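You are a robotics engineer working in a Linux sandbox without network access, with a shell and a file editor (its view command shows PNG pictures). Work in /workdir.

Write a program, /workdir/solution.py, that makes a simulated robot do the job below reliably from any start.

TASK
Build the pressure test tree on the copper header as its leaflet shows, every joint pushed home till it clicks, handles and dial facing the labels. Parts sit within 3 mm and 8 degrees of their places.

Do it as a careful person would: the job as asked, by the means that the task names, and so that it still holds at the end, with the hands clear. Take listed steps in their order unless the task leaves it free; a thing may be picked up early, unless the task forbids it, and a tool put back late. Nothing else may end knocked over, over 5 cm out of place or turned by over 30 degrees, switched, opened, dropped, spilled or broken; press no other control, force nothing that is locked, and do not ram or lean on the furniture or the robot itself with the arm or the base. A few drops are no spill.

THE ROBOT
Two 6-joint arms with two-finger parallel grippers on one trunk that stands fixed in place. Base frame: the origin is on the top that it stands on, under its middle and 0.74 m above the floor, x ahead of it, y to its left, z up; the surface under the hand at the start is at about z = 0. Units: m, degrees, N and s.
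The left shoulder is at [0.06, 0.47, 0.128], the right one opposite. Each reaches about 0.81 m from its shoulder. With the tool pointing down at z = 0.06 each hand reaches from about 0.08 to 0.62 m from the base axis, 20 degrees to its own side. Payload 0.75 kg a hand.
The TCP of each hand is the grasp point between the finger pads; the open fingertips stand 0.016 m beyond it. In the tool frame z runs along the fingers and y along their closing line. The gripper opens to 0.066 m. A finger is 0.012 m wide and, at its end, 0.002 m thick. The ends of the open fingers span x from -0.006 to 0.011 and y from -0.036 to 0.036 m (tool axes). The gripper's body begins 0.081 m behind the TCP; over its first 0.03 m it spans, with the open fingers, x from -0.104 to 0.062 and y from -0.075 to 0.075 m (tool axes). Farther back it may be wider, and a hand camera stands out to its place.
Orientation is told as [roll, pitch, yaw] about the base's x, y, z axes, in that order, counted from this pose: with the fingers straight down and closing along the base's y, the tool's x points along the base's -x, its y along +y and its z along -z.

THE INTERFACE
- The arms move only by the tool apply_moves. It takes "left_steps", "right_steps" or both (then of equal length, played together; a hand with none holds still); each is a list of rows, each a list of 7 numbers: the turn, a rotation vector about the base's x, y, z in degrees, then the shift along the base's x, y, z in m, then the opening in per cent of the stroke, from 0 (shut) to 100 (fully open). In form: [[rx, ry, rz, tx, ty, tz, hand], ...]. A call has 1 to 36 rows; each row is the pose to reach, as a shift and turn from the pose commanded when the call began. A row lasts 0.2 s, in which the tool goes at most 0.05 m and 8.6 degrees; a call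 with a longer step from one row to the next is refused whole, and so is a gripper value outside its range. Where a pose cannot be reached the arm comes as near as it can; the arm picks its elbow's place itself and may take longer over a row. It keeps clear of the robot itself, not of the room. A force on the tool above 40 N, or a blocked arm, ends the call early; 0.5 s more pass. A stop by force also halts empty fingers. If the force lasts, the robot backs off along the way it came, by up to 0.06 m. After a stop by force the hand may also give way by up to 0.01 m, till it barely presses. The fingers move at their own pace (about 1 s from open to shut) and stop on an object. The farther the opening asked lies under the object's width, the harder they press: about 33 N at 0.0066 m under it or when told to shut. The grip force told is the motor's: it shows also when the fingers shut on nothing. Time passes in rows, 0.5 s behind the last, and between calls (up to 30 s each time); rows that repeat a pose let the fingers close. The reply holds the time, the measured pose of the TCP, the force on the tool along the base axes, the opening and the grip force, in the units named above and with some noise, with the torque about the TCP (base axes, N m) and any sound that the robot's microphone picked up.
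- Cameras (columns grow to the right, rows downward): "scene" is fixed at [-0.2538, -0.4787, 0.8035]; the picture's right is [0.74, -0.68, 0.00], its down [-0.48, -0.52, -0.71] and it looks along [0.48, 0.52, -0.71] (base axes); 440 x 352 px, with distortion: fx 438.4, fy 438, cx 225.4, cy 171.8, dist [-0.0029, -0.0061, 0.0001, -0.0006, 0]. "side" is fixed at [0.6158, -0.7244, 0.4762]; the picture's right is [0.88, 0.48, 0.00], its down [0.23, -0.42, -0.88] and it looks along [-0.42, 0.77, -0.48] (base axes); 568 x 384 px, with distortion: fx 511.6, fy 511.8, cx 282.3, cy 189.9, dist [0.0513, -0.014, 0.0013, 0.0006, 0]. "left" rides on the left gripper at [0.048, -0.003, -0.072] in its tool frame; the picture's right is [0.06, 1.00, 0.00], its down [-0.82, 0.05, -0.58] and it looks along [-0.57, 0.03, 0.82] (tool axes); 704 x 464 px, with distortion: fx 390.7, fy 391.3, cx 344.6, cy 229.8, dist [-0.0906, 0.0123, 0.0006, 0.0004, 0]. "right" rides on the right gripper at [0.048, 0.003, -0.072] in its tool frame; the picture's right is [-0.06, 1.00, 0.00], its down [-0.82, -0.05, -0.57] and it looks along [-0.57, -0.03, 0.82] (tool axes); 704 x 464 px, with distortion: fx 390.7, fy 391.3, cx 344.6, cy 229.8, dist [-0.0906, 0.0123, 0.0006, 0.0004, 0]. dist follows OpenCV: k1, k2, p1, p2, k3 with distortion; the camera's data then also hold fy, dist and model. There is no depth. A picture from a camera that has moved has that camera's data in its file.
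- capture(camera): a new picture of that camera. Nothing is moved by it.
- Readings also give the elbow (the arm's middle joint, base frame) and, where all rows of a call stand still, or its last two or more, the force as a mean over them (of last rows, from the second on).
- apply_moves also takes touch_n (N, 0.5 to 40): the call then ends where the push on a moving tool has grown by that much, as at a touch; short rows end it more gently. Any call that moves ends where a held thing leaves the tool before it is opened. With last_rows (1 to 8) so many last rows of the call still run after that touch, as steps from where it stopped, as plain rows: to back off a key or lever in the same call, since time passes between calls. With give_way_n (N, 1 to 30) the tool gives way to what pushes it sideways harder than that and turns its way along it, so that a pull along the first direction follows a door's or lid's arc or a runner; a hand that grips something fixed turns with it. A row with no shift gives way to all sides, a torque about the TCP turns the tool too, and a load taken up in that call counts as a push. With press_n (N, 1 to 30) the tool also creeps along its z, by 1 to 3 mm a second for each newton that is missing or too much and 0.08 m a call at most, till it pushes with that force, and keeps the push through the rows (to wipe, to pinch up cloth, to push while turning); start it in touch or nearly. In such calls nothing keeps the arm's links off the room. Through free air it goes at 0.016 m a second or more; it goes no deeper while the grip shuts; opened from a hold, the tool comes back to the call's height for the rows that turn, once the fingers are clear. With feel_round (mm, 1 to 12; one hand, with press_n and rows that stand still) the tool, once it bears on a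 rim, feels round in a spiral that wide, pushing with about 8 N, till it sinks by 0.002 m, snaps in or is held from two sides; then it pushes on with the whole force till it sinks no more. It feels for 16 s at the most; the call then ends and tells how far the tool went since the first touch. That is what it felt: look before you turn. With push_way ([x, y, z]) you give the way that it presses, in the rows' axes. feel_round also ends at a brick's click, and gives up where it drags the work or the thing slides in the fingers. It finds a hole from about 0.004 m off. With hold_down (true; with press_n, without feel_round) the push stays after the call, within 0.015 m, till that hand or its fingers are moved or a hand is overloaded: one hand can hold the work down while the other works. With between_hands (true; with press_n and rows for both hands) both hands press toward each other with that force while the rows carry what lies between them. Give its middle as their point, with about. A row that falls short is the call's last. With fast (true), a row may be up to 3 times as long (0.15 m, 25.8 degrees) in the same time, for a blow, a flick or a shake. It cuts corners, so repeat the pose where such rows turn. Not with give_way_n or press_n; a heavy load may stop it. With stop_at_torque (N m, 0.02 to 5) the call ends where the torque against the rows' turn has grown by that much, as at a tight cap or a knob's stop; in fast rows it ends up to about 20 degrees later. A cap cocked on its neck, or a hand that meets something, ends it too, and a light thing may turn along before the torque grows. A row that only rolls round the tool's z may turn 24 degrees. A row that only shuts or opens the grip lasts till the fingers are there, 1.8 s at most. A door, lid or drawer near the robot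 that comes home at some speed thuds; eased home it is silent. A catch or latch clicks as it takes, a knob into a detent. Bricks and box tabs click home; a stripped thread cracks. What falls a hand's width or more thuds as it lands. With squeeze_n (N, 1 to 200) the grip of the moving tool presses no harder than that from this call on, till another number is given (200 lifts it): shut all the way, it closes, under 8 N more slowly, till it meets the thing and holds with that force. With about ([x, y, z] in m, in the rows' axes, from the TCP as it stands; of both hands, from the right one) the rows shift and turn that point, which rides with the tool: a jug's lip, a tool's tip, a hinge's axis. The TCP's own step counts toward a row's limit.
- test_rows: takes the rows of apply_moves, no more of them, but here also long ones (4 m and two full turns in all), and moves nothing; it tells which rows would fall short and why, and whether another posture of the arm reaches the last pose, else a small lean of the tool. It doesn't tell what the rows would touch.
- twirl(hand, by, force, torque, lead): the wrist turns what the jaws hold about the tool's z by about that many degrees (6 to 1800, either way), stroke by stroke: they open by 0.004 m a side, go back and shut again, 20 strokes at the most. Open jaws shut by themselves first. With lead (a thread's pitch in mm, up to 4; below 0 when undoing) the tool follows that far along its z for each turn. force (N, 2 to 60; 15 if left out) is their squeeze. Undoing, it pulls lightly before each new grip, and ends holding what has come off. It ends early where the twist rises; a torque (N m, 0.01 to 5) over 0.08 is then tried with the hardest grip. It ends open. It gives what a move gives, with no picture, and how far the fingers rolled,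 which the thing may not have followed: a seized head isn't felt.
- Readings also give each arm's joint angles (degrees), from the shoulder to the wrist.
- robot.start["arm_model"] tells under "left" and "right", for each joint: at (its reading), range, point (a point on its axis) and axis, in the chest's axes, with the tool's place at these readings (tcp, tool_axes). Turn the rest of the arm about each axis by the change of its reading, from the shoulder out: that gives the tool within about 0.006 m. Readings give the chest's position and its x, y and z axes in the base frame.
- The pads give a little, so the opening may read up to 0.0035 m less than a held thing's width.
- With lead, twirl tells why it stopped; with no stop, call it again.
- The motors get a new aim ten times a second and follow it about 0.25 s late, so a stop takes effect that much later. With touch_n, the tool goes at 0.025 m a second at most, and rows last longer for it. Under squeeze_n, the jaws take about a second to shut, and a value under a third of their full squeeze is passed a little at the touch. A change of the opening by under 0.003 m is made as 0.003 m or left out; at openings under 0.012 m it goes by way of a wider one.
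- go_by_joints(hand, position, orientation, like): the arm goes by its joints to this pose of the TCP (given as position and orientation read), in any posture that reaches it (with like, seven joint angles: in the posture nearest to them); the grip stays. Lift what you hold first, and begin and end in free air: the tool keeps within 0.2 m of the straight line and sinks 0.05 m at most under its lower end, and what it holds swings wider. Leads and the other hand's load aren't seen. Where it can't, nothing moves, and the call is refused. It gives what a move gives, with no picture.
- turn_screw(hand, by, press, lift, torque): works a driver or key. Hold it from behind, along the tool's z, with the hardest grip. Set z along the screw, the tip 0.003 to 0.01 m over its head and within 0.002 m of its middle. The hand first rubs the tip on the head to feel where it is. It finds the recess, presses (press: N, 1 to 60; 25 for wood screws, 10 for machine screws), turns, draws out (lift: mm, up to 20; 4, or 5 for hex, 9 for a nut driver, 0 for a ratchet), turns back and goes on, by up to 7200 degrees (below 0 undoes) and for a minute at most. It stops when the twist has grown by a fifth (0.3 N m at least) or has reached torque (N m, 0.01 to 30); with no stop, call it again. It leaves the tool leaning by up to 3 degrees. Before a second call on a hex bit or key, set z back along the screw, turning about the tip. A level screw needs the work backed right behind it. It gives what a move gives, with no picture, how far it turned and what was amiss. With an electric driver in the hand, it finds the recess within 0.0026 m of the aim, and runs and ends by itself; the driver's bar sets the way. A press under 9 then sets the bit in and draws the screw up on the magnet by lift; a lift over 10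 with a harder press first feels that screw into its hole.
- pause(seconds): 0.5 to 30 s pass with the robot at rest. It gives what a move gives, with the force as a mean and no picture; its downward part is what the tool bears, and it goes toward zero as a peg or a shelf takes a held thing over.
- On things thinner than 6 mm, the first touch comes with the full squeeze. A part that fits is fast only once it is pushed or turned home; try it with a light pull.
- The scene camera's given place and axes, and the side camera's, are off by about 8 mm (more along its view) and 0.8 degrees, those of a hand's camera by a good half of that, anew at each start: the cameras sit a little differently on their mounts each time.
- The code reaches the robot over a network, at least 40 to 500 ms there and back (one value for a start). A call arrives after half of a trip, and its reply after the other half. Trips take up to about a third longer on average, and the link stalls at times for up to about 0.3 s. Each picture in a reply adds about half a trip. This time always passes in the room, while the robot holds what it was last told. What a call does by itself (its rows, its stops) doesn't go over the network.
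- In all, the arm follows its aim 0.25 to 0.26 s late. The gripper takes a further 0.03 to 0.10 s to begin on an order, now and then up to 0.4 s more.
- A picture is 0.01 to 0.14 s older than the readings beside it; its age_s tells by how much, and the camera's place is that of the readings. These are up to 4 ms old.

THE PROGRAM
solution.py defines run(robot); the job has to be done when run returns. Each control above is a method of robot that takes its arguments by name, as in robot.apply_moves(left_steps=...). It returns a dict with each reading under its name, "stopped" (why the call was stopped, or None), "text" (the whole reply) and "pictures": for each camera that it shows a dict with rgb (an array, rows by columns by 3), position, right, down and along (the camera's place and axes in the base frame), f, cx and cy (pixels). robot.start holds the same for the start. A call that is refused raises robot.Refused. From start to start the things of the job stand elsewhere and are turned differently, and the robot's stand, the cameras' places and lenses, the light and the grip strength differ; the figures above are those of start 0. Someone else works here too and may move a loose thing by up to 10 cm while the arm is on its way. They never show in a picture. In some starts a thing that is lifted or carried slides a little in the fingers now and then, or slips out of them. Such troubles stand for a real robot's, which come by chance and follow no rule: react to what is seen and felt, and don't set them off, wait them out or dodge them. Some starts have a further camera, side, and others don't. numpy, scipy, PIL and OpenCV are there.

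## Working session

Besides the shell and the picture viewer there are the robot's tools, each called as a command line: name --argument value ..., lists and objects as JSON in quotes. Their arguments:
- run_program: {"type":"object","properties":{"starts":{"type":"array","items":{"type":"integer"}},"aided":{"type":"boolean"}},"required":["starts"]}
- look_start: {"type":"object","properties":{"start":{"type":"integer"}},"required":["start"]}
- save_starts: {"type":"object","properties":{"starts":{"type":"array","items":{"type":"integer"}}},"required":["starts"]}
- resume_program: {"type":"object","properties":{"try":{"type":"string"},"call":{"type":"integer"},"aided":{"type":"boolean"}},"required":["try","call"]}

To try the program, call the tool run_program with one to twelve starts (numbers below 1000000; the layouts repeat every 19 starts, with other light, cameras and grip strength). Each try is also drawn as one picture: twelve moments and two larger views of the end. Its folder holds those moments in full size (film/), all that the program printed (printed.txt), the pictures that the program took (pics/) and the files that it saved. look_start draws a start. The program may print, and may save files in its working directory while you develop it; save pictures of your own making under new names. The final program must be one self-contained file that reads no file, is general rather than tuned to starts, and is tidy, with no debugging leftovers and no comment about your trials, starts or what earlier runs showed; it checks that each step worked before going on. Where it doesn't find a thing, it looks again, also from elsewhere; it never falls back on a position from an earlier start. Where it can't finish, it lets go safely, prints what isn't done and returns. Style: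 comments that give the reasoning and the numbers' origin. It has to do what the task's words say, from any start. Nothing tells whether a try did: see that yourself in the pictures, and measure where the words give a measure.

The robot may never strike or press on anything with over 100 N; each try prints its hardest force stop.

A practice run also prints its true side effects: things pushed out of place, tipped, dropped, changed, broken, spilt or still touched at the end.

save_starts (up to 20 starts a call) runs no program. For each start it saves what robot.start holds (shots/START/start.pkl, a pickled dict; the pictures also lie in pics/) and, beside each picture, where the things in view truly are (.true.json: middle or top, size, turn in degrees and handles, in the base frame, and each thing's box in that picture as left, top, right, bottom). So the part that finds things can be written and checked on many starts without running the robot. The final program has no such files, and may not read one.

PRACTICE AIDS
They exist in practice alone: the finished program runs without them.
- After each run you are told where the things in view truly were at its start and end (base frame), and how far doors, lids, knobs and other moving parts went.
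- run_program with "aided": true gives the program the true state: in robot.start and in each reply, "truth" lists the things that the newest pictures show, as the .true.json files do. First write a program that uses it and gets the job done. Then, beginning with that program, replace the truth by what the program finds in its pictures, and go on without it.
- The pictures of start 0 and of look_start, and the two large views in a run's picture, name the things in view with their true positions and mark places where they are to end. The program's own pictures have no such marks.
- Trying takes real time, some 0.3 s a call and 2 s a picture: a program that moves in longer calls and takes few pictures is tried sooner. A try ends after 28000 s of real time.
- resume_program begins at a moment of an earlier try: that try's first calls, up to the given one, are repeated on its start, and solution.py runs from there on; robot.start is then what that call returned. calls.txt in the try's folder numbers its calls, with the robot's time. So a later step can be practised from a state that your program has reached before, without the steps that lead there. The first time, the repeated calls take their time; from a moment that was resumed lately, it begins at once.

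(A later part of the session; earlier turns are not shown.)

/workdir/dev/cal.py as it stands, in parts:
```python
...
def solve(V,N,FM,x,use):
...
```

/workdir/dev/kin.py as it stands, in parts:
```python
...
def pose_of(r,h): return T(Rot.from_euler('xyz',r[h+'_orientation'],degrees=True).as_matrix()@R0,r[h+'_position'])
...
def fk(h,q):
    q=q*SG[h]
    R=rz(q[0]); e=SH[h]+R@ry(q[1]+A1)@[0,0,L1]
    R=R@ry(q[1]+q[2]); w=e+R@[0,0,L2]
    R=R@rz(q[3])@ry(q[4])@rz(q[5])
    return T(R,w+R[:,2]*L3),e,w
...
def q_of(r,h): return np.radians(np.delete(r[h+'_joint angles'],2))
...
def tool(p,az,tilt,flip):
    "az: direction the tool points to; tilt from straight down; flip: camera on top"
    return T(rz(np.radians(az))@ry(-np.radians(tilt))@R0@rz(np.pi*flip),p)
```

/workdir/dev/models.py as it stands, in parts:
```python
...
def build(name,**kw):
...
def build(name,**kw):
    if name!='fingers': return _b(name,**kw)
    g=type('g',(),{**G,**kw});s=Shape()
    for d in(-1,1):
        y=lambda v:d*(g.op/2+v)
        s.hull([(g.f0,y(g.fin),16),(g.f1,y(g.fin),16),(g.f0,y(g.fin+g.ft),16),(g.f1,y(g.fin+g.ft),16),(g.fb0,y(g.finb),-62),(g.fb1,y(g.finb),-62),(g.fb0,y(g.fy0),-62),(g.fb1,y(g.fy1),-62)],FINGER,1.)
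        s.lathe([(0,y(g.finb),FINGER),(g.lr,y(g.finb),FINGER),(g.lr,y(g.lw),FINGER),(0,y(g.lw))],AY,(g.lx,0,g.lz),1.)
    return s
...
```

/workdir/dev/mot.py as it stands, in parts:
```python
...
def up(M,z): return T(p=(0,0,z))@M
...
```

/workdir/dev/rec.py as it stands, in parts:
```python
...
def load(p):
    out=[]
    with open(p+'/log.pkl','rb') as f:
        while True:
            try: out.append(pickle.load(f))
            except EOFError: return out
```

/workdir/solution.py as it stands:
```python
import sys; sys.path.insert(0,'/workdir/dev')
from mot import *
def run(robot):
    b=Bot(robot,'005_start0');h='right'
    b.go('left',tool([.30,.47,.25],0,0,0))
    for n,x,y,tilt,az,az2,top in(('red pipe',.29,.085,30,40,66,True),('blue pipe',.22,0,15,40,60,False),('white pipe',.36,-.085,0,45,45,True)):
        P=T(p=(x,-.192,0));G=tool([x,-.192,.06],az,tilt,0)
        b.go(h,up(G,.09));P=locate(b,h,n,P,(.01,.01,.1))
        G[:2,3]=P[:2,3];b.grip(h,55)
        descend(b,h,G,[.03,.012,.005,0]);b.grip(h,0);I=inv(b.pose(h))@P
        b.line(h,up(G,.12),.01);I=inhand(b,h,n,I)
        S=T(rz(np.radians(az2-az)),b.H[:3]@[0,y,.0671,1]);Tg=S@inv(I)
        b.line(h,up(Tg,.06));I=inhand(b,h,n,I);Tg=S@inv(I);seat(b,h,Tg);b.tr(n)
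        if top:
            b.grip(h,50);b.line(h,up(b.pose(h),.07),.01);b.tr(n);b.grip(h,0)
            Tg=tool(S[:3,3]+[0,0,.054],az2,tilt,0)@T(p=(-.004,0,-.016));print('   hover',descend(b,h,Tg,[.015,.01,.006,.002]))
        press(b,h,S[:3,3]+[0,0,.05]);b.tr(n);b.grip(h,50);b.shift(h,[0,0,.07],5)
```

```bash
cd /workdir
mkdir -p dev/src; cat > dev/src/10_base.py <<'E'
"""Builds the pressure test tree on the copper header, in the order of its leaflet.

The arms read their own pose some degrees wrong, so the program first calibrates them on the header with the hand
cameras. It finds things by fitting the outlines of measured models to the pictures. Each part is then picked up,
measured in the hand, set loosely into its socket, turned to face the labels, and pushed home from above.

Poses are 4 x 4 matrices, in metres and radians; most functions also take whole stacks of them.
"""
from functools import lru_cache
from itertools import product

import cv2
import numpy as np
from scipy.optimize import least_squares
from scipy.spatial import ConvexHull
from scipy.spatial.transform import Rotation

MM = 1e-3
DEG = np.pi / 180
X, Y, Z = 0, 1, 2
inv, norm = np.linalg.inv, np.linalg.norm


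# ------------------------------------------------------------------------------------------------------------ poses

def shift(x=0.0, y=0.0, z=0.0):
    offset = np.stack(np.broadcast_arrays(x, y, z), -1)
    pose = np.tile(np.eye(4), offset.shape[:-1] + (1, 1))
    pose[..., :3, 3] = offset
    return pose


def turn(axis, angle):
    i, j = (axis + 1) % 3, (axis + 2) % 3
    pose = np.tile(np.eye(4), np.shape(angle) + (1, 1))
    pose[..., i, i] = pose[..., j, j] = np.cos(angle)
    pose[..., j, i] = np.sin(angle)
    pose[..., i, j] = -np.sin(angle)
    return pose


def carry(pose, points):
    """The points (n x 3) of a frame, in the frame's parent."""
    return np.asarray(points) @ np.swapaxes(pose[..., :3, :3], -1, -2) + pose[..., None, :3, 3]


def rotvec(matrix):
    return Rotation.from_matrix(matrix[..., :3, :3].reshape(-1, 3, 3)).as_rotvec().reshape(matrix.shape[:-2] + (3,))


def nudge(pose, twist):
    """The pose moved by a small turn and shift (six numbers) in its own axes."""
    step = shift(*twist[3:])
    step[:3, :3] = Rotation.from_rotvec(twist[:3]).as_matrix()
    return pose @ step


def gap(a, b):
    """The twist that nudges a to b."""
    step = inv(a) @ b
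    return np.concatenate([rotvec(step), step[..., :3, 3]], -1)


def travel(a, b):
    """The turn and shift from a to b in the base's axes, which is how rows are told."""
    return np.concatenate([rotvec(b @ inv(a)), b[..., :3, 3] - a[..., :3, 3]], -1)


def wrap(angle):
    return (angle + np.pi) % (2 * np.pi) - np.pi


def grid(*axes):
    """All combinations of the values, as one flat array for each axis."""
    return [a.ravel() for a in np.meshgrid(*axes, indexing="ij")]


def around(step):
    return np.arange(-180, 180, step) * DEG


FINGERS_DOWN = np.diag([-1.0, 1.0, -1.0, 1.0])      # the tool at orientation [0, 0, 0]


def pointing(heading, lean, flip=0):
    """A tool that leans from straight down toward the heading; flipped, its camera is on the upper side."""
    return turn(Z, heading) @ turn(Y, -np.asarray(lean)) @ FINGERS_DOWN @ turn(Z, np.pi * np.asarray(flip))


# ------------------------------------------------------------------------------------------------------- kinematics

# Link lengths and joint ranges are those of arm_model. Its third joint is fixed and left out here, and the left
# arm counts three joints the other way round.
HANDS = ("left", "right")
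SHOULDER = {"left": shift(0.06, 0.47, 0.128), "right": shift(0.06, -0.47, 0.128)}
SENSE = {"left": np.array([-1, 1, 1, -1, 1, -1]), "right": np.ones(6)}
UPPER_ARM, CRANK, FOREARM, HAND = np.hypot(0.05955, 0.3), np.arctan2(0.05955, 0.3), 0.3, 0.1997
# The elbow and the wrist are also kept from being straight, where small moves of the tool swing the joints widely.
JOINT_RANGE = np.array([[-175, -104, 24, -175, 12, -175], [175, 70, 178, 175, 126, 175]]) * DEG


def forward(hand, joints):
    """The tool's pose and the elbow's place."""
    q = np.moveaxis(joints * SENSE[hand], -1, 0)
    elbow = SHOULDER[hand] @ turn(Z, q[0]) @ turn(Y, q[1] + CRANK) @ shift(z=UPPER_ARM)
    wrist = elbow @ turn(Y, q[2] - CRANK) @ shift(z=FOREARM)
    return wrist @ turn(Z, q[3]) @ turn(Y, q[4]) @ turn(Z, q[5]) @ shift(z=HAND), elbow[..., :3, 3]


def backward(hand, tool):
    """The joints for a tool pose, elbow up. Out of reach, the elbow comes out straight and so out of range."""
    wrist = tool[..., :3, 3] - HAND * tool[..., :3, Z] - SHOULDER[hand][:3, 3]
    x, y, z = np.moveaxis(wrist, -1, 0)
    bend = np.arccos(np.clip((x * x + y * y + z * z - UPPER_ARM ** 2 - FOREARM ** 2)
                             / (2 * UPPER_ARM * FOREARM), -1, 1))
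    waist = np.arctan2(y, x)
    lean = np.arctan2(np.hypot(x, y), z) - np.arctan2(FOREARM * np.sin(bend), UPPER_ARM + FOREARM * np.cos(bend))
    rest = turn(Y, -lean - bend) @ turn(Z, -waist) @ tool
    return np.stack([waist, lean - CRANK, bend + CRANK, np.arctan2(rest[..., 1, 2], rest[..., 0, 2]),
                     np.arccos(np.clip(rest[..., 2, 2], -1, 1)),
                     np.arctan2(rest[..., 2, 1], -rest[..., 2, 0])], -1) * SENSE[hand]


E
cat > dev/src/20_shapes.py <<'E'
# ----------------------------------------------------------------------------------------------------------- shapes

WOOD, BRASS, COPPER, RED, BLUE, WHITE, GREEN, BLACK, COLLET, STEEL, BORE = range(11)
ALONG_X, ALONG_Y = turn(Y, np.pi / 2), turn(X, -np.pi / 2)


class Shape:
    """A rigid thing made of turned pieces and convex blocks, given in mm. It serves for outlines and clearances."""

    def __init__(self, step=1.5):
        self.step = step * MM                       # spacing of the points along edges
        self.lathes, self.hulls, self.points, self.tangents = [], [], [], []

    def lathe(self, profile, axis=np.eye(4), at=(0, 0, 0)):
        """profile: rows of radius, height and the material from there to the next row."""
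        corners = np.array([row[:2] for row in profile]) * MM
        frame = shift(*np.multiply(at, MM)) @ axis
        self.lathes.append((frame, corners, np.array([row[2] for row in profile[:-1]])))
        for r, z in corners[corners[:, 0] > 0]:
            t = np.linspace(0, 2 * np.pi, int(2 * np.pi * r / self.step), endpoint=False)
            self.points.append(carry(frame, np.c_[r * np.cos(t), r * np.sin(t), z + 0 * t]))
            self.tangents.append(np.c_[-np.sin(t), np.cos(t), 0 * t] @ frame[:3, :3].T)
        return self

    def hull(self, corners, material):
        corners = np.array(corners) * MM
        hull = ConvexHull(corners)
        self.hulls.append((np.unique(hull.equations.round(7), axis=0), material, corners))
        for i, neighbours in enumerate(hull.neighbors):
            for k, j in enumerate(neighbours):
                if j > i and hull.equations[i, :3] @ hull.equations[j, :3] < 0.9999:
                    points, tangents = self.line(*corners[np.delete(hull.simplices[i], k)])
                    self.points.append(points)
                    self.tangents.append(tangents)
        return self

    def box(self, xs, ys, zs, material):
        return self.hull(list(product(xs, ys, zs)), material)

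    def hexagon(self, flats, heights, material):
        r = flats / np.sqrt(3)
        return self.hull([(r * np.sin(a), r * np.cos(a), z) for a in around(60) for z in heights], material)

    def line(self, a, b):
        n = int(norm(b - a) / self.step + 0.3)
        return a + np.outer((np.arange(n) + 0.5) / max(n, 1), b - a), np.tile((b - a) / norm(b - a), (n, 1))

    def edges(self, eye):
        """Points and tangents of all creases, and of the outlines that the turned pieces show to the eye."""
        points, tangents = list(self.points), list(self.tangents)
        for frame, corners, _ in self.lathes:
            x, y, z = (eye - frame[:3, 3]) @ frame[:3, :3]
            for (r0, z0), (r1, z1) in zip(corners[:-1], corners[1:]):
                if abs(z1 - z0) < 0.7 * self.step:
                    continue
                cosine = (r0 + (r1 - r0) * (z - z0) / (z1 - z0)) / (np.hypot(x, y) + 1e-9)
                for t in np.arctan2(y, x) + np.array([-1, 1]) * np.arccos(cosine) if abs(cosine) < 1 else ():
                    c, s = np.cos(t), np.sin(t)
                    line = self.line(*carry(frame, [[r0 * c, r0 * s, z0], [r1 * c, r1 * s, z1]]))
                    points.append(line[0])
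                    tangents.append(line[1])
        return np.concatenate(points), np.concatenate(tangents)

    def cast(self, eye, rays):
        """How far each unit ray from the eye goes before it meets the shape, and the material there."""
        depth, material = np.full(len(rays), np.inf), np.full(len(rays), WOOD)

        def passing(middle, radius):
            along = rays @ (middle - eye)
            return np.flatnonzero((norm(middle - eye) ** 2 - along ** 2 < radius ** 2) & (along > -radius))

        def meet(i, t, found):
            nearer = t < depth[i]
            depth[i[nearer]], material[i[nearer]] = t[nearer], np.broadcast_to(found, t.shape)[nearer]

        with np.errstate(all="ignore"):
            for frame, corners, materials in self.lathes:
                low, high = corners[:, 1].min(), corners[:, 1].max()
                i = passing(frame[:3] @ [0, 0, (low + high) / 2, 1], np.hypot(corners[:, 0].max(), (high - low) / 2))
                if not len(i):
                    continue
                e, d = (eye - frame[:3, 3]) @ frame[:3, :3], rays[i] @ frame[:3, :3]
                dd, de, ee, dz = (d[:, :2] ** 2).sum(1)[:, None], (d[:, :2] @ e[:2])[:, None], e[:2] @ e[:2], d[:, 2:]
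                (r0, z0), (r1, z1) = corners[:-1].T, corners[1:].T
                slope = (r1 - r0) / (z1 - z0)
                radius = r0 + slope * (e[2] - z0)
                a, b = dd - (slope * dz) ** 2, de - slope * dz * radius
                root = np.sqrt(b * b - a * (ee - radius ** 2))
                t = np.array([-b - root, -b + root]) / a
                cone = np.where(((e[2] + t * dz - z0) * (e[2] + t * dz - z1) <= 0) & (t > 0), t, np.inf).min(0)
                t = (z0 - e[2]) / dz
                rr = dd * t * t + 2 * de * t + ee
                ring = np.where(((rr - r0 ** 2) * (rr - r1 ** 2) <= 0) & (t > 0), t, np.inf)
                t = np.where(z0 == z1, ring, cone)
                meet(i, t.min(1), materials[t.argmin(1)])
            for planes, found, corners in self.hulls:
                i = passing(corners.mean(0), norm(corners - corners.mean(0), axis=1).max())
                slope = rays[i] @ planes[:, :3].T
                t = -(planes[:, :3] @ eye + planes[:, 3]) / slope
                enter, leave = np.where(slope < 0, t, -np.inf).max(1), np.where(slope > 0, t, np.inf).min(1)
                meet(i, np.where((enter <= leave) & (enter > 0), enter, np.inf), found)
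        return depth, material

    def distance(self, points):
        """A lower bound on each point's distance from the shape; negative inside it."""
        least = np.full(len(points), np.inf)
        for frame, corners, _ in self.lathes:
            x, y, z = ((points - frame[:3, 3]) @ frame[:3, :3]).T
            side = np.hypot(x, y) - corners[:, 0].max()
            end = np.maximum(z - corners[:, 1].max(), corners[:, 1].min() - z)
            least = np.minimum(least, np.where((side > 0) & (end > 0), np.hypot(side, end), np.maximum(side, end)))
        for planes, _, _ in self.hulls:
            least = np.minimum(least, (planes[:, :3] @ points.T + planes[:, 3:]).max(0))
        return least


# All sizes below were measured by fitting these outlines to close pictures from the calibrated hand cameras.

SOCKET_SPACING, SOCKET_TOP = 85.0, 67.1
SOCKET_SIDE = {RED: 1, BLUE: 0, WHITE: -1}          # HOT, COLD and RETURN along the header's y
LABEL_MIDDLE = (-48.0, 19.3)                        # x and z


def header_shape():
    """Its origin lies on the bench under the middle socket, and the labels are on its -x side."""
    shape = Shape(2.5).box((-66, 43), (-133, 133), (0, 19.1), WOOD)
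    for colour, side in SOCKET_SIDE.items():
        y = side * SOCKET_SPACING
        shape.box((-56.55, -39.45), (y - 26, y + 26), (18, LABEL_MIDDLE[1]), colour)
        shape.lathe([(12.9, 31.8, BRASS), (13.45, 41.8, BRASS), (13.45, 64.6, BRASS), (12, 64.6, COLLET),
                     (12, SOCKET_TOP, COLLET), (8.15, SOCKET_TOP, BORE), (8.15, 45, BORE), (0, 45)], at=(0, y, 0))
        shape.lathe([(11, -19.1, BRASS), (12.9, -19.1, BRASS), (12.9, 19.1, BRASS), (11, 19.1)], ALONG_Y, (0, y, 31.8))
    for s in (-1, 1):
        shape.lathe([(11, 19.1 * s, COPPER), (11, 37 * s, STEEL), (12.1, 37 * s, STEEL), (12.1, 47.8 * s, STEEL),
                     (11, 47.8 * s, COPPER), (11, 65.9 * s)], ALONG_Y, (0, 0, 31.8))
        shape.lathe([(11, 104.1 * s, COPPER), (11, 115.5 * s, COPPER), (12.3, 115.5 * s, COPPER),
                     (12.3, 130.1 * s, COPPER), (0, 130.1 * s)], ALONG_Y, (0, 0, 31.8))
    return shape


def strip_shape():
    shape = Shape(5).box((-100, 100), (-30, 30), (0, 11.7), WOOD)
    for x in (-70, 0, 70):
        shape.lathe([(7, 11.7, WOOD), (7, 28, WOOD), (0, 28)], at=(x, 0, 0))
    return shape


HEADER, PEG_STRIP = header_shape(), strip_shape()
PIPE_BLOCK = Shape(5).box((-100, 100), (-55, 55), (0, 19), WOOD)
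LEAFLET_WIDTH, LEAFLET_TOP = 420, (179, 265)        # an easel: its face leans back from the origin to this x and z
LEAFLET = Shape(15).hull([(x, s * LEAFLET_WIDTH / 2, z) for x, z in ((0, 0), LEAFLET_TOP, (193, 0)) for s in (-1, 1)],
                         WHITE)
TRUNK = Shape(10).lathe([(45, 0, BLACK), (45, 60, BLACK), (0, 60)]).lathe([(20, 60, BLACK), (20, 800)])


# A part's z runs up its axis from its lower end, and its handle or dial faces -x, as on the finished tree.

def pipe_shape(colour):
    return Shape().lathe([(6, 0, colour), (7.95, 0, colour), (7.95, 72, colour), (6, 72, colour), (6, 0)])


def valve_shape(colour):
    shape = Shape().lathe([(15.1, 28.2, BRASS), (15.1, 41.8)]).lathe([(4.9, -14, BRASS), (4.9, -20.4)], ALONG_X,
                                                                     (0, 0, 35))
    for s in (-1, 1):
        shape.lathe([(15.1, 35 + 6.8 * s, BRASS), (13.5, 35 + 13.7 * s)])
        shape.lathe([(0, 35 + 13 * s, BORE), (8.3, 35 + 13 * s, BORE), (8.3, 35 + 35 * s, COLLET),
                     (12.2, 35 + 35 * s, COLLET), (12.2, 35 + 31.3 * s, BRASS), (13.5, 35 + 31.3 * s, BRASS),
                     (13.5, 35 + 13.7 * s)])
    bevelled = np.array([3.75, 20.8, 6.8]) - 1.4 * (1 - np.eye(3))
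    return shape.hull([(-24.15, 0, 35) + corner * signs for corner in bevelled for signs in product((-1, 1), repeat=3)],
                      colour)


def spigot(material):
    return Shape().lathe([(0, 0, material), (7, 0, material), (7.95, 1, material), (7.95, 30.2)])


def arrestor_shape():
    return spigot(COPPER).lathe([(7.95, 30.2, COPPER), (13.05, 39, COPPER), (13.05, 51.5, BLACK),
                                 (13.05, 80.3, COPPER), (13.05, 92.5, COPPER), (10, 98, COPPER), (0, 98)])


def gauge_shape():
    return spigot(BRASS).hexagon(17.8, (30.2, 41.5), BRASS).lathe(
        [(0, 11, BLACK), (25, 11, BLACK), (25, -7, STEEL), (26, -7, STEEL), (26, -11, STEEL), (23, -11, WHITE),
         (0, -11)], ALONG_X, (0, 0, 66))


def nipple_shape():
    return spigot(BRASS).hexagon(22.2, (30.2, 45.8), BRASS).lathe(
        [(4, 45.8, BRASS), (4, 58.3, GREEN), (4.85, 58.3, GREEN), (4.85, 69, GREEN), (0, 69)])


@lru_cache(maxsize=None)
def finger_shape(opening_mm):
    """The fingers as their own camera sees them, in the tool's axes. They taper, and their tips meet first."""
    shape = Shape(1)
    for s in (-1, 1):
        inner = opening_mm / 2
        tip = product((-0.9, 9), (s * inner, s * (inner + 1.9)), (16,))
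        root = product((-29.4, 24.4), (s * (inner + 7.8), s * (inner + 36)), (-62,))
        shape.hull([*tip, *root], BLACK)
        shape.lathe([(0, s * (inner + 7.8), BLACK), (9.5, s * (inner + 7.8), BLACK), (9.5, s * (inner + 30), BLACK),
                     (0, s * (inner + 30))], ALONG_Y, (19, 0, -50))
    return shape


E
cat > dev/src/30_vision.py <<'E'
# ----------------------------------------------------------------------------------------------------------- vision

# Each material's colour beside the bench's, which takes out a camera's cast and exposure: mean and spread of
# log(red / green), log(blue / green) and log(brightest channel), measured on pixels inside fitted outlines.
COLOURS = np.array([
    [[0.00, 0.00, 0.00], [0.07, 0.10, 0.30]],       # WOOD
    [[0.06, -0.89, -0.23], [0.12, 0.25, 0.35]],     # BRASS
    [[0.45, -0.32, -0.11], [0.15, 0.20, 0.35]],     # COPPER
    [[1.09, 0.19, -0.03], [0.25, 0.25, 0.35]],      # RED
    [[-0.76, 1.03, -0.23], [0.30, 0.30, 0.40]],     # BLUE
    [[-0.23, 0.28, 0.12], [0.08, 0.10, 0.25]],      # WHITE
    [[-1.10, -0.53, -0.48], [0.30, 0.30, 0.40]],    # GREEN
    [[-0.18, 0.24, -1.35], [0.12, 0.15, 0.45]],     # BLACK
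    [[-0.10, 0.02, 0.12], [0.07, 0.10, 0.20]],      # COLLET
    [[-0.13, 0.18, -0.37], [0.08, 0.12, 0.35]],     # STEEL
    [[0.28, -0.37, -1.09], [0.25, 0.40, 0.50]],     # BORE
], dtype="f4")
PLAIN_WOOD = np.array([0.33, -0.44, 5.28], dtype="f4")
ALIKE = np.eye(len(COLOURS), dtype=bool)            # pairs of materials with no edge to be seen between them
for pair in ((WOOD, COLLET), (BORE, BLACK), (BORE, BRASS), (BORE, COPPER)):
    ALIKE[pair] = ALIKE[pair[::-1]] = True


def tone(light):
    level = np.log(128 * light ** (1 / 2.2) + 6)
    return np.stack([level[..., 0] - level[..., 1], level[..., 2] - level[..., 1], level.max(-1)], -1)


def cast(things, rays):
    """Depth, material and index of the first of the things (shape, pose in the camera) that each ray meets."""
    depth, material, who = np.full(len(rays), np.inf), np.full(len(rays), WOOD), np.full(len(rays), -1)
    for k, (shape, pose) in enumerate(things):
        t, found = shape.cast(-pose[:3, 3] @ pose[:3, :3], rays @ pose[:3, :3])
        nearer = t < depth
        depth[nearer], material[nearer], who[nearer] = t[nearer], found[nearer], k
    return depth, material, who


class Lens:
    def __init__(self, picture):
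        self.size = np.array(picture["rgb"].shape[1::-1])
        self.focal = np.array([picture["f"], picture.get("fy", picture["f"])])
        self.centre = np.array([picture["cx"], picture["cy"]])
        self.distortion = np.array(picture.get("dist", np.zeros(5)), dtype=float)

    def project(self, points):
        depth = np.maximum(points[..., 2], MM)
        x, y = points[..., 0] / depth, points[..., 1] / depth
        k1, k2, p1, p2, _ = self.distortion
        rr = np.minimum(x * x + y * y, 2)           # the polynomial folds back far outside the picture
        scale = 1 + k1 * rr + k2 * rr * rr
        return np.stack([x * scale + 2 * p1 * x * y + p2 * (rr + 2 * x * x),
                         y * scale + p1 * (rr + 2 * y * y) + 2 * p2 * x * y], -1) * self.focal + self.centre

    def rays(self, pixels):
        plane = (np.asarray(pixels, dtype=float) - self.centre) / self.focal
        plane = cv2.undistortPoints(plane.reshape(-1, 1, 2), np.eye(3), self.distortion).reshape(-1, 2)
        rays = np.c_[plane, np.ones(len(plane))]
        return rays / norm(rays, axis=1, keepdims=True)

    def shows(self, pixels, border=0):
        return ((pixels >= border) & (pixels < self.size - 1 - border)).all(-1)


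class View:
    """A picture from a hand's camera, with the joint readings and the opening that belong to it."""

    def __init__(self, arm, picture, joints, opening):
        self.arm, self.lens, self.joints = arm, arm.lens, joints
        self.fingers = finger_shape(round(2 * opening / MM) / 2)
        # Blur mixes light, not its gamma-coded value: only in linear light does a blurred edge stay in its place.
        self.light = cv2.GaussianBlur((picture["rgb"].astype("f4") / 128) ** 2.2, (0, 0), 0.7)
        tones = tone(self.light[::4, ::4]).reshape(-1, 3)
        wooden = (abs(tones - PLAIN_WOOD) < [0.2, 0.22, 0.9]).all(1)
        self.wood = np.median(tones[wooden], 0) if wooden.sum() > 200 else PLAIN_WOOD
        self.header = None                          # the header's pose in the camera, and how well that is known
        self.maps = None

    @property
    def camera(self):
        return self.arm.tool_at(self.joints) @ self.arm.mount

    def staged(self, things):
        """The things in the camera's axes, and behind them in the list the fingers."""
        to_camera = inv(self.camera)
        return [(shape, to_camera @ pose) for shape, pose in things] + [(self.fingers, inv(self.arm.mount))]

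    def sample(self, pixels, image=None):
        return cv2.remap(self.light if image is None else image, pixels.astype("f4"), None, cv2.INTER_LINEAR,
                         borderMode=cv2.BORDER_REPLICATE)

    def chances(self, light):
        """How likely each material is for these colours. Heavy tails allow for glints and shadows."""
        off = ((tone(light) - self.wood)[..., None, :] - COLOURS[:, 0]) / COLOURS[:, 1]
        likelihood = (1 + (off * off).sum(-1) / 6) ** -4.5 / COLOURS[:, 1].prod(1)
        return likelihood / (likelihood.sum(-1, keepdims=True) + 0.02)

    def material_maps(self):
        """The chances for every second pixel, in 255ths, one map for each material."""
        if self.maps is None:
            self.maps = np.moveaxis(255 * self.chances(self.light[::2, ::2]), -1, 0).astype("u1", order="C")
        return self.maps

    def hidden(self, things):
        """Which of every second pixel show the fingers or any of the things, bare wood aside."""
        rows, columns = np.mgrid[0:self.lens.size[1]:4, 0:self.lens.size[0]:4]
        material = cast(self.staged(things), self.lens.rays(np.c_[columns.ravel(), rows.ravel()]))[1]
        mask = cv2.dilate((material != WOOD).reshape(rows.shape).astype("u1"), np.ones((2, 2), "u1"))
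        return cv2.resize(mask, tuple((self.lens.size + 1) // 2), interpolation=cv2.INTER_NEAREST) > 0

    def on_level(self, pixels, height):
        """Where the pixels' rays meet a level plane."""
        camera = self.camera
        rays = self.lens.rays(pixels) @ camera[:3, :3].T
        return camera[:3, 3] + rays * ((height - camera[2, 3]) / np.minimum(rays[:, 2], -1e-3))[:, None]

    def outline(self, staged):
        """Where the first staged thing shows an edge between materials that differ: its points, their pixels, the
        edge's normals in the picture, and the materials behind and before it."""
        shape, pose = staged[0]
        points, tangents = shape.edges(-pose[:3, 3] @ pose[:3, :3])
        seen = carry(pose, points)
        pixels = self.lens.project(seen)
        along = (self.lens.project(seen + 1e-4 * tangents @ pose[:3, :3].T) - pixels) / 1e-4
        length, focal = norm(along, axis=1), self.lens.focal[0]
        keep = (seen[:, 2] > 0.02) & self.lens.shows(pixels, 6) & (length * seen[:, 2] > 0.25 * focal)
        points, pixels, distance = points[keep], pixels[keep], norm(seen[keep], axis=1)
        normals = along[keep, ::-1] * [-1, 1] / length[keep, None]
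        if not len(points):
            return points, pixels, normals, np.zeros((2, 0), int)
        rays = self.lens.rays(np.concatenate([pixels + side * normals for side in (-1.6, 1.6, -0.25, 0.25)]))
        depth, material, who = (a.reshape(4, -1) for a in cast(staged, rays))
        # A quarter pixel inside its outline, a round piece of 13 mm radius is nearer by the root term.
        own = (who[2:] == 0) & (abs(depth[2:] - distance) < 2 * MM + np.sqrt(13 * MM * distance / focal))
        covered = (who[:2] != 0) & (depth[:2] < distance - 2 * MM)
        keep = (~ALIKE[material[0], material[1]] & (material[:2] == material[2:]).all(0)
                & own.any(0) & ~covered.any(0))
        return points[keep], pixels[keep], normals[keep], material[:2, keep]

    def edge_offsets(self, pixels, normals, materials, reach):
        """How far along each normal the picture changes from the one material to the other, and how surely."""
        steps = np.arange(-reach - 3, reach + 4.0)
        across = pixels[:, None] + steps[:, None] * normals[:, None]
        sideways = (normals[:, ::-1] * [1, -1])[:, None]
        profile = sum(self.sample(across + side * sideways) for side in (-1.2, 0, 1.2)) / 3
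        chances, each = self.chances(profile), np.arange(len(pixels))
        first = chances[each, :, materials[0]] - chances[each, :, materials[1]]
        change = np.maximum(first[:, :-6] + first[:, 1:-5] - first[:, 5:-1] - first[:, 6:], 0) / 4
        colour = profile[:, 5:-1] - profile[:, 1:-5]
        colour /= norm(colour, axis=2, keepdims=True) + 1e-6
        slope = (profile[:, 2:] - profile[:, :-2]) / 2
        before, here, after = ((slope[:, j:slope.shape[1] - 4 + j] * colour).sum(-1) for j in (1, 2, 3))
        peak = (here >= before) & (here > after) & (here > 0)
        offsets = steps[3:-3] + np.clip((before - after) / np.minimum(before - 2 * here + after, -1e-9) / 2, -0.5, 0.5)
        score = peak * change * here / (abs(here) + 0.05 * profile[:, 3:-3].max(-1) + 1e-3)
        best = (score * np.exp(-0.5 * (offsets / reach) ** 2)).argmax(1)
        score = score[each, best]
        return offsets[each, best], np.minimum(score / 0.3, 1) * (score > 0.06)

    def colour_match(self, staged):
        """How well the picture shows the first staged thing's materials (0 to 1), and the share of it in sight."""
        shape, pose = staged[0]
        corners = self.lens.project(carry(pose, np.concatenate(shape.points)))
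        low, high = corners.min(0), corners.max(0)
        step = max(1, np.sqrt(np.prod(high - low) / 1200))
        pixels = np.c_[tuple(grid(np.arange(low[0], high[0], step), np.arange(low[1], high[1], step)))]
        shown = self.lens.shows(pixels)
        if shown.sum() < 20:
            return 0.0, 0.0
        rays = self.lens.rays(pixels)
        _, material, who = cast(staged, rays)
        shown &= who == 0
        if shown.sum() < 20:
            return 0.0, 0.0
        chances, material = self.chances(self.sample(pixels[shown][None])[0]), material[shown]
        means = [chances[material == m, m].mean() for m in set(material) - {COLLET, BORE, STEEL}
                 if (material == m).sum() >= 6]
        match = np.exp(np.log(np.add(means, 1e-3)).mean()) if means else 0.0
        return match, shown.sum() / np.isfinite(cast(staged[:1], rays)[0]).sum()


def trust(pose, turns, shifts, height=0.0):
    """The weight of a guess of a pose, from its spreads about and along the parent's axes, at a height on its z."""
    to_parent = np.kron(np.eye(2), pose[:3, :3])
    to_parent[3:, :3] = pose[:3, :3] @ np.cross(np.eye(3), [0, 0, height]).T
    spread = np.r_[np.broadcast_to(turns, 3), np.broadcast_to(shifts, 3)]
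    return to_parent.T @ (to_parent / spread[:, None] ** 2)


def fit_outline(views, shape, guess, weight, others=(), reaches=(10, 7, 5, 3, 3), staging=None):
    """Moves a shape from its guessed pose till its outline lies on the pictures' edges, sought ever nearer (pixels).

    Gives the pose, the weight that the pictures lend it, the share of the outline that was found, and its length.
    """
    pose, known, found = guess, np.zeros((6, 6)), np.zeros(0)
    for reach in reaches:
        marks = []
        for view in views:
            staged = staging(pose) if staging else view.staged([(shape, pose), *others])
            points, pixels, normals, materials = view.outline(staged)
            if len(points) >= 8:
                offsets, sure = view.edge_offsets(pixels, normals, materials, reach)
                aims = (pixels * normals).sum(1) + offsets
                marks.append((view.lens, staged[0][1] @ inv(pose), points, normals, aims, sure))
        if not marks:
            return guess, np.zeros((6, 6)), 0.0, 0
        for scale in np.array([0.6, 0.4, 0.25, 0.2]) * reach:
            slopes, misses = [], []
            for lens, to_camera, points, normals, aims, _ in marks:
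                probes = carry(to_camera @ pose, points + 1e-6 * np.eye(4, 3, -1)[:, None])
                across = (lens.project(probes) * normals).sum(-1)
                pull = (across[1:] - across[0]).T / 1e-6
                slopes.append(np.c_[np.cross(points, pull), pull])
                misses.append(aims - across[0])
            slopes, misses = np.concatenate(slopes), np.concatenate(misses)
            sure = np.concatenate([mark[-1] for mark in marks])
            # Neighbouring points err together, so each counts a quarter; far misses hardly count at all.
            counts = 0.25 * sure / (1 + (misses / scale) ** 2) ** 2 / max(1, scale) ** 2
            known = slopes.T @ (slopes * counts[:, None])
            pose = nudge(pose, np.linalg.solve(known + weight, slopes.T @ (counts * misses) - weight @ gap(guess, pose)))
        found = sure * (abs(misses) < 1.5)
    return pose, known, found.mean(), len(found)


E
cat > dev/build.sh <<'E'
#!/bin/sh
cd /workdir/dev && cat src/*.py > tree.py && python -m py_compile tree.py
E
chmod +x dev/build.sh; dev/build.sh; python - <<'E'
import sys,pickle; sys.path.insert(0,'/workdir/dev')
import kin,tree,numpy as np
for s in range(19):
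    st=pickle.load(open(f'/workdir/shots/{s}/start.pkl','rb'))
    print(s,*[(st[h+'_position'],np.degrees(kin.q_of(st,h)).round().tolist(),round(float(np.abs(tree.backward(h,kin.pose_of(st,h))-kin.q_of(st,h)).max()*57),2), round(float(np.abs(tree.forward(h,kin.q_of(st,h))[0]-kin.fk(h,kin.q_of(st,h))[0]).max()),6)) for h in kin.SH])
E
```

```text
0 ([0.2886, 0.007, 0.2369], [64.0, 44.0, 19.0, 0.0, 118.0, 63.0], 0.24, 0.0) ([0.3049, -0.2866, 0.347], [37.0, -5.0, 73.0, 0.0, 113.0, 37.0], 0.11, 0.0)
1 ([0.3306, 0.1239, 0.266], [52.0, 18.0, 58.0, 0.0, 105.0, 52.0], 0.04, 0.0) ([0.3251, -0.1379, 0.2723], [51.0, 15.0, 61.0, 0.0, 105.0, 51.0], 0.08, 0.0)
2 ([0.3727, 0.2898, 0.2397], [30.0, 1.0, 87.0, 0.0, 93.0, 30.0], 0.1, 0.0) ([0.3464, -0.0668, 0.2371], [55.0, 33.0, 40.0, 0.0, 108.0, 54.0], 0.35, 0.0)
3 ([0.3344, 0.1114, 0.2377], [53.0, 20.0, 61.0, 0.0, 100.0, 52.0], 0.06, 0.0) ([0.311, -0.1671, 0.2391], [50.0, 7.0, 79.0, 0.0, 95.0, 50.0], 0.05, 0.0)
4 ([0.2814, 0.0624, 0.2727], [62.0, 26.0, 45.0, 0.0, 110.0, 61.0], 0.09, 0.0) ([0.2927, -0.198, 0.2828], [49.0, 1.0, 78.0, 0.0, 101.0, 49.0], 0.08, 0.0)
5 ([0.2858, 0.0374, 0.2666], [62.0, 34.0, 31.0, 0.0, 115.0, 62.0], 0.11, 0.0) ([0.3169, -0.2735, 0.3196], [37.0, -4.0, 77.0, 0.0, 108.0, 37.0], 0.07, 0.0)
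6 ([0.3497, 0.0445, 0.2366], [56.0, 43.0, 22.0, 0.0, 116.0, 55.0], 0.12, 0.0) ([0.2926, -0.1977, 0.2681], [49.0, 1.0, 82.0, 0.0, 98.0, 49.0], 0.07, 0.0)
7 ([0.3284, 0.1282, 0.238], [52.0, 16.0, 67.0, -0.0, 98.0, 52.0], 0.03, 0.0) ([0.3094, -0.169, 0.2386], [50.0, 7.0, 80.0, 0.0, 95.0, 50.0], 0.05, 0.0)
8 ([0.3347, 0.1114, 0.238], [53.0, 20.0, 61.0, 0.0, 100.0, 52.0], 0.06, 0.0) ([0.3017, -0.1837, 0.2639], [50.0, 4.0, 78.0, 0.0, 99.0, 50.0], 0.1, 0.0)
9 ([0.3297, 0.1246, 0.2378], [52.0, 17.0, 65.0, 0.0, 99.0, 52.0], 0.05, 0.0) ([0.3308, -0.121, 0.2383], [52.0, 18.0, 64.0, 0.0, 99.0, 52.0], 0.09, 0.0)
10 ([0.3451, 0.0745, 0.2601], [54.0, 33.0, 36.0, 0.0, 113.0, 54.0], 0.11, 0.0) ([0.3468, -0.2321, 0.2392], [40.0, 3.0, 84.0, 0.0, 94.0, 40.0], 0.1, 0.0)
11 ([0.3466, 0.0614, 0.2368], [55.0, 34.0, 38.0, 0.0, 109.0, 54.0], 0.15, 0.0) ([0.3033, -0.1808, 0.2681], [50.0, 5.0, 76.0, 0.0, 100.0, 50.0], 0.13, 0.0)
12 ([0.3442, 0.0761, 0.2371], [54.0, 29.0, 46.0, 0.0, 106.0, 54.0], 0.02, 0.0) ([0.3236, -0.2649, 0.2887], [38.0, -3.0, 82.0, 0.0, 102.0, 38.0], 0.09, 0.0)
13 ([0.3188, 0.1512, 0.2386], [51.0, 11.0, 74.0, 0.0, 96.0, 51.0], 0.13, 0.0) ([0.3231, -0.1417, 0.2389], [51.0, 13.0, 71.0, 0.0, 97.0, 51.0], 0.08, 0.0)
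14 ([0.2864, 0.031, 0.2373], [63.0, 32.0, 41.0, 0.0, 108.0, 62.0], 0.04, 0.0) ([0.3127, -0.2768, 0.2658], [37.0, -7.0, 91.0, 0.0, 97.0, 37.0], 0.07, 0.0)
15 ([0.3448, 0.0725, 0.2372], [54.0, 30.0, 44.0, 0.0, 106.0, 54.0], 0.11, 0.0) ([0.3274, -0.2585, 0.2395], [38.0, -3.0, 91.0, 0.0, 92.0, 38.0], 0.08, 0.0)
16 ([0.3972, 0.4696, 0.2979], [0.0, -2.0, 79.0, -0.0, 104.0, 0.0], 0.1, 0.0) ([0.3613, -0.3901, 0.303], [15.0, -7.0, 84.0, -0.0, 104.0, 15.0], 0.11, 0.0)
17 ([0.3257, 0.136, 0.2767], [52.0, 16.0, 59.0, 0.0, 106.0, 51.0], 0.06, 0.0) ([0.3277, -0.1305, 0.2387], [52.0, 16.0, 67.0, 0.0, 98.0, 52.0], 0.06, 0.0)
18 ([0.3955, 0.4708, 0.2035], [-0.0, -4.0, 99.0, 0.0, 85.0, -0.0], 0.08, 0.0) ([0.3086, -0.4488, 0.3628], [5.0, -15.0, 79.0, -0.0, 116.0, 5.0], 0.14, 0.0)
```

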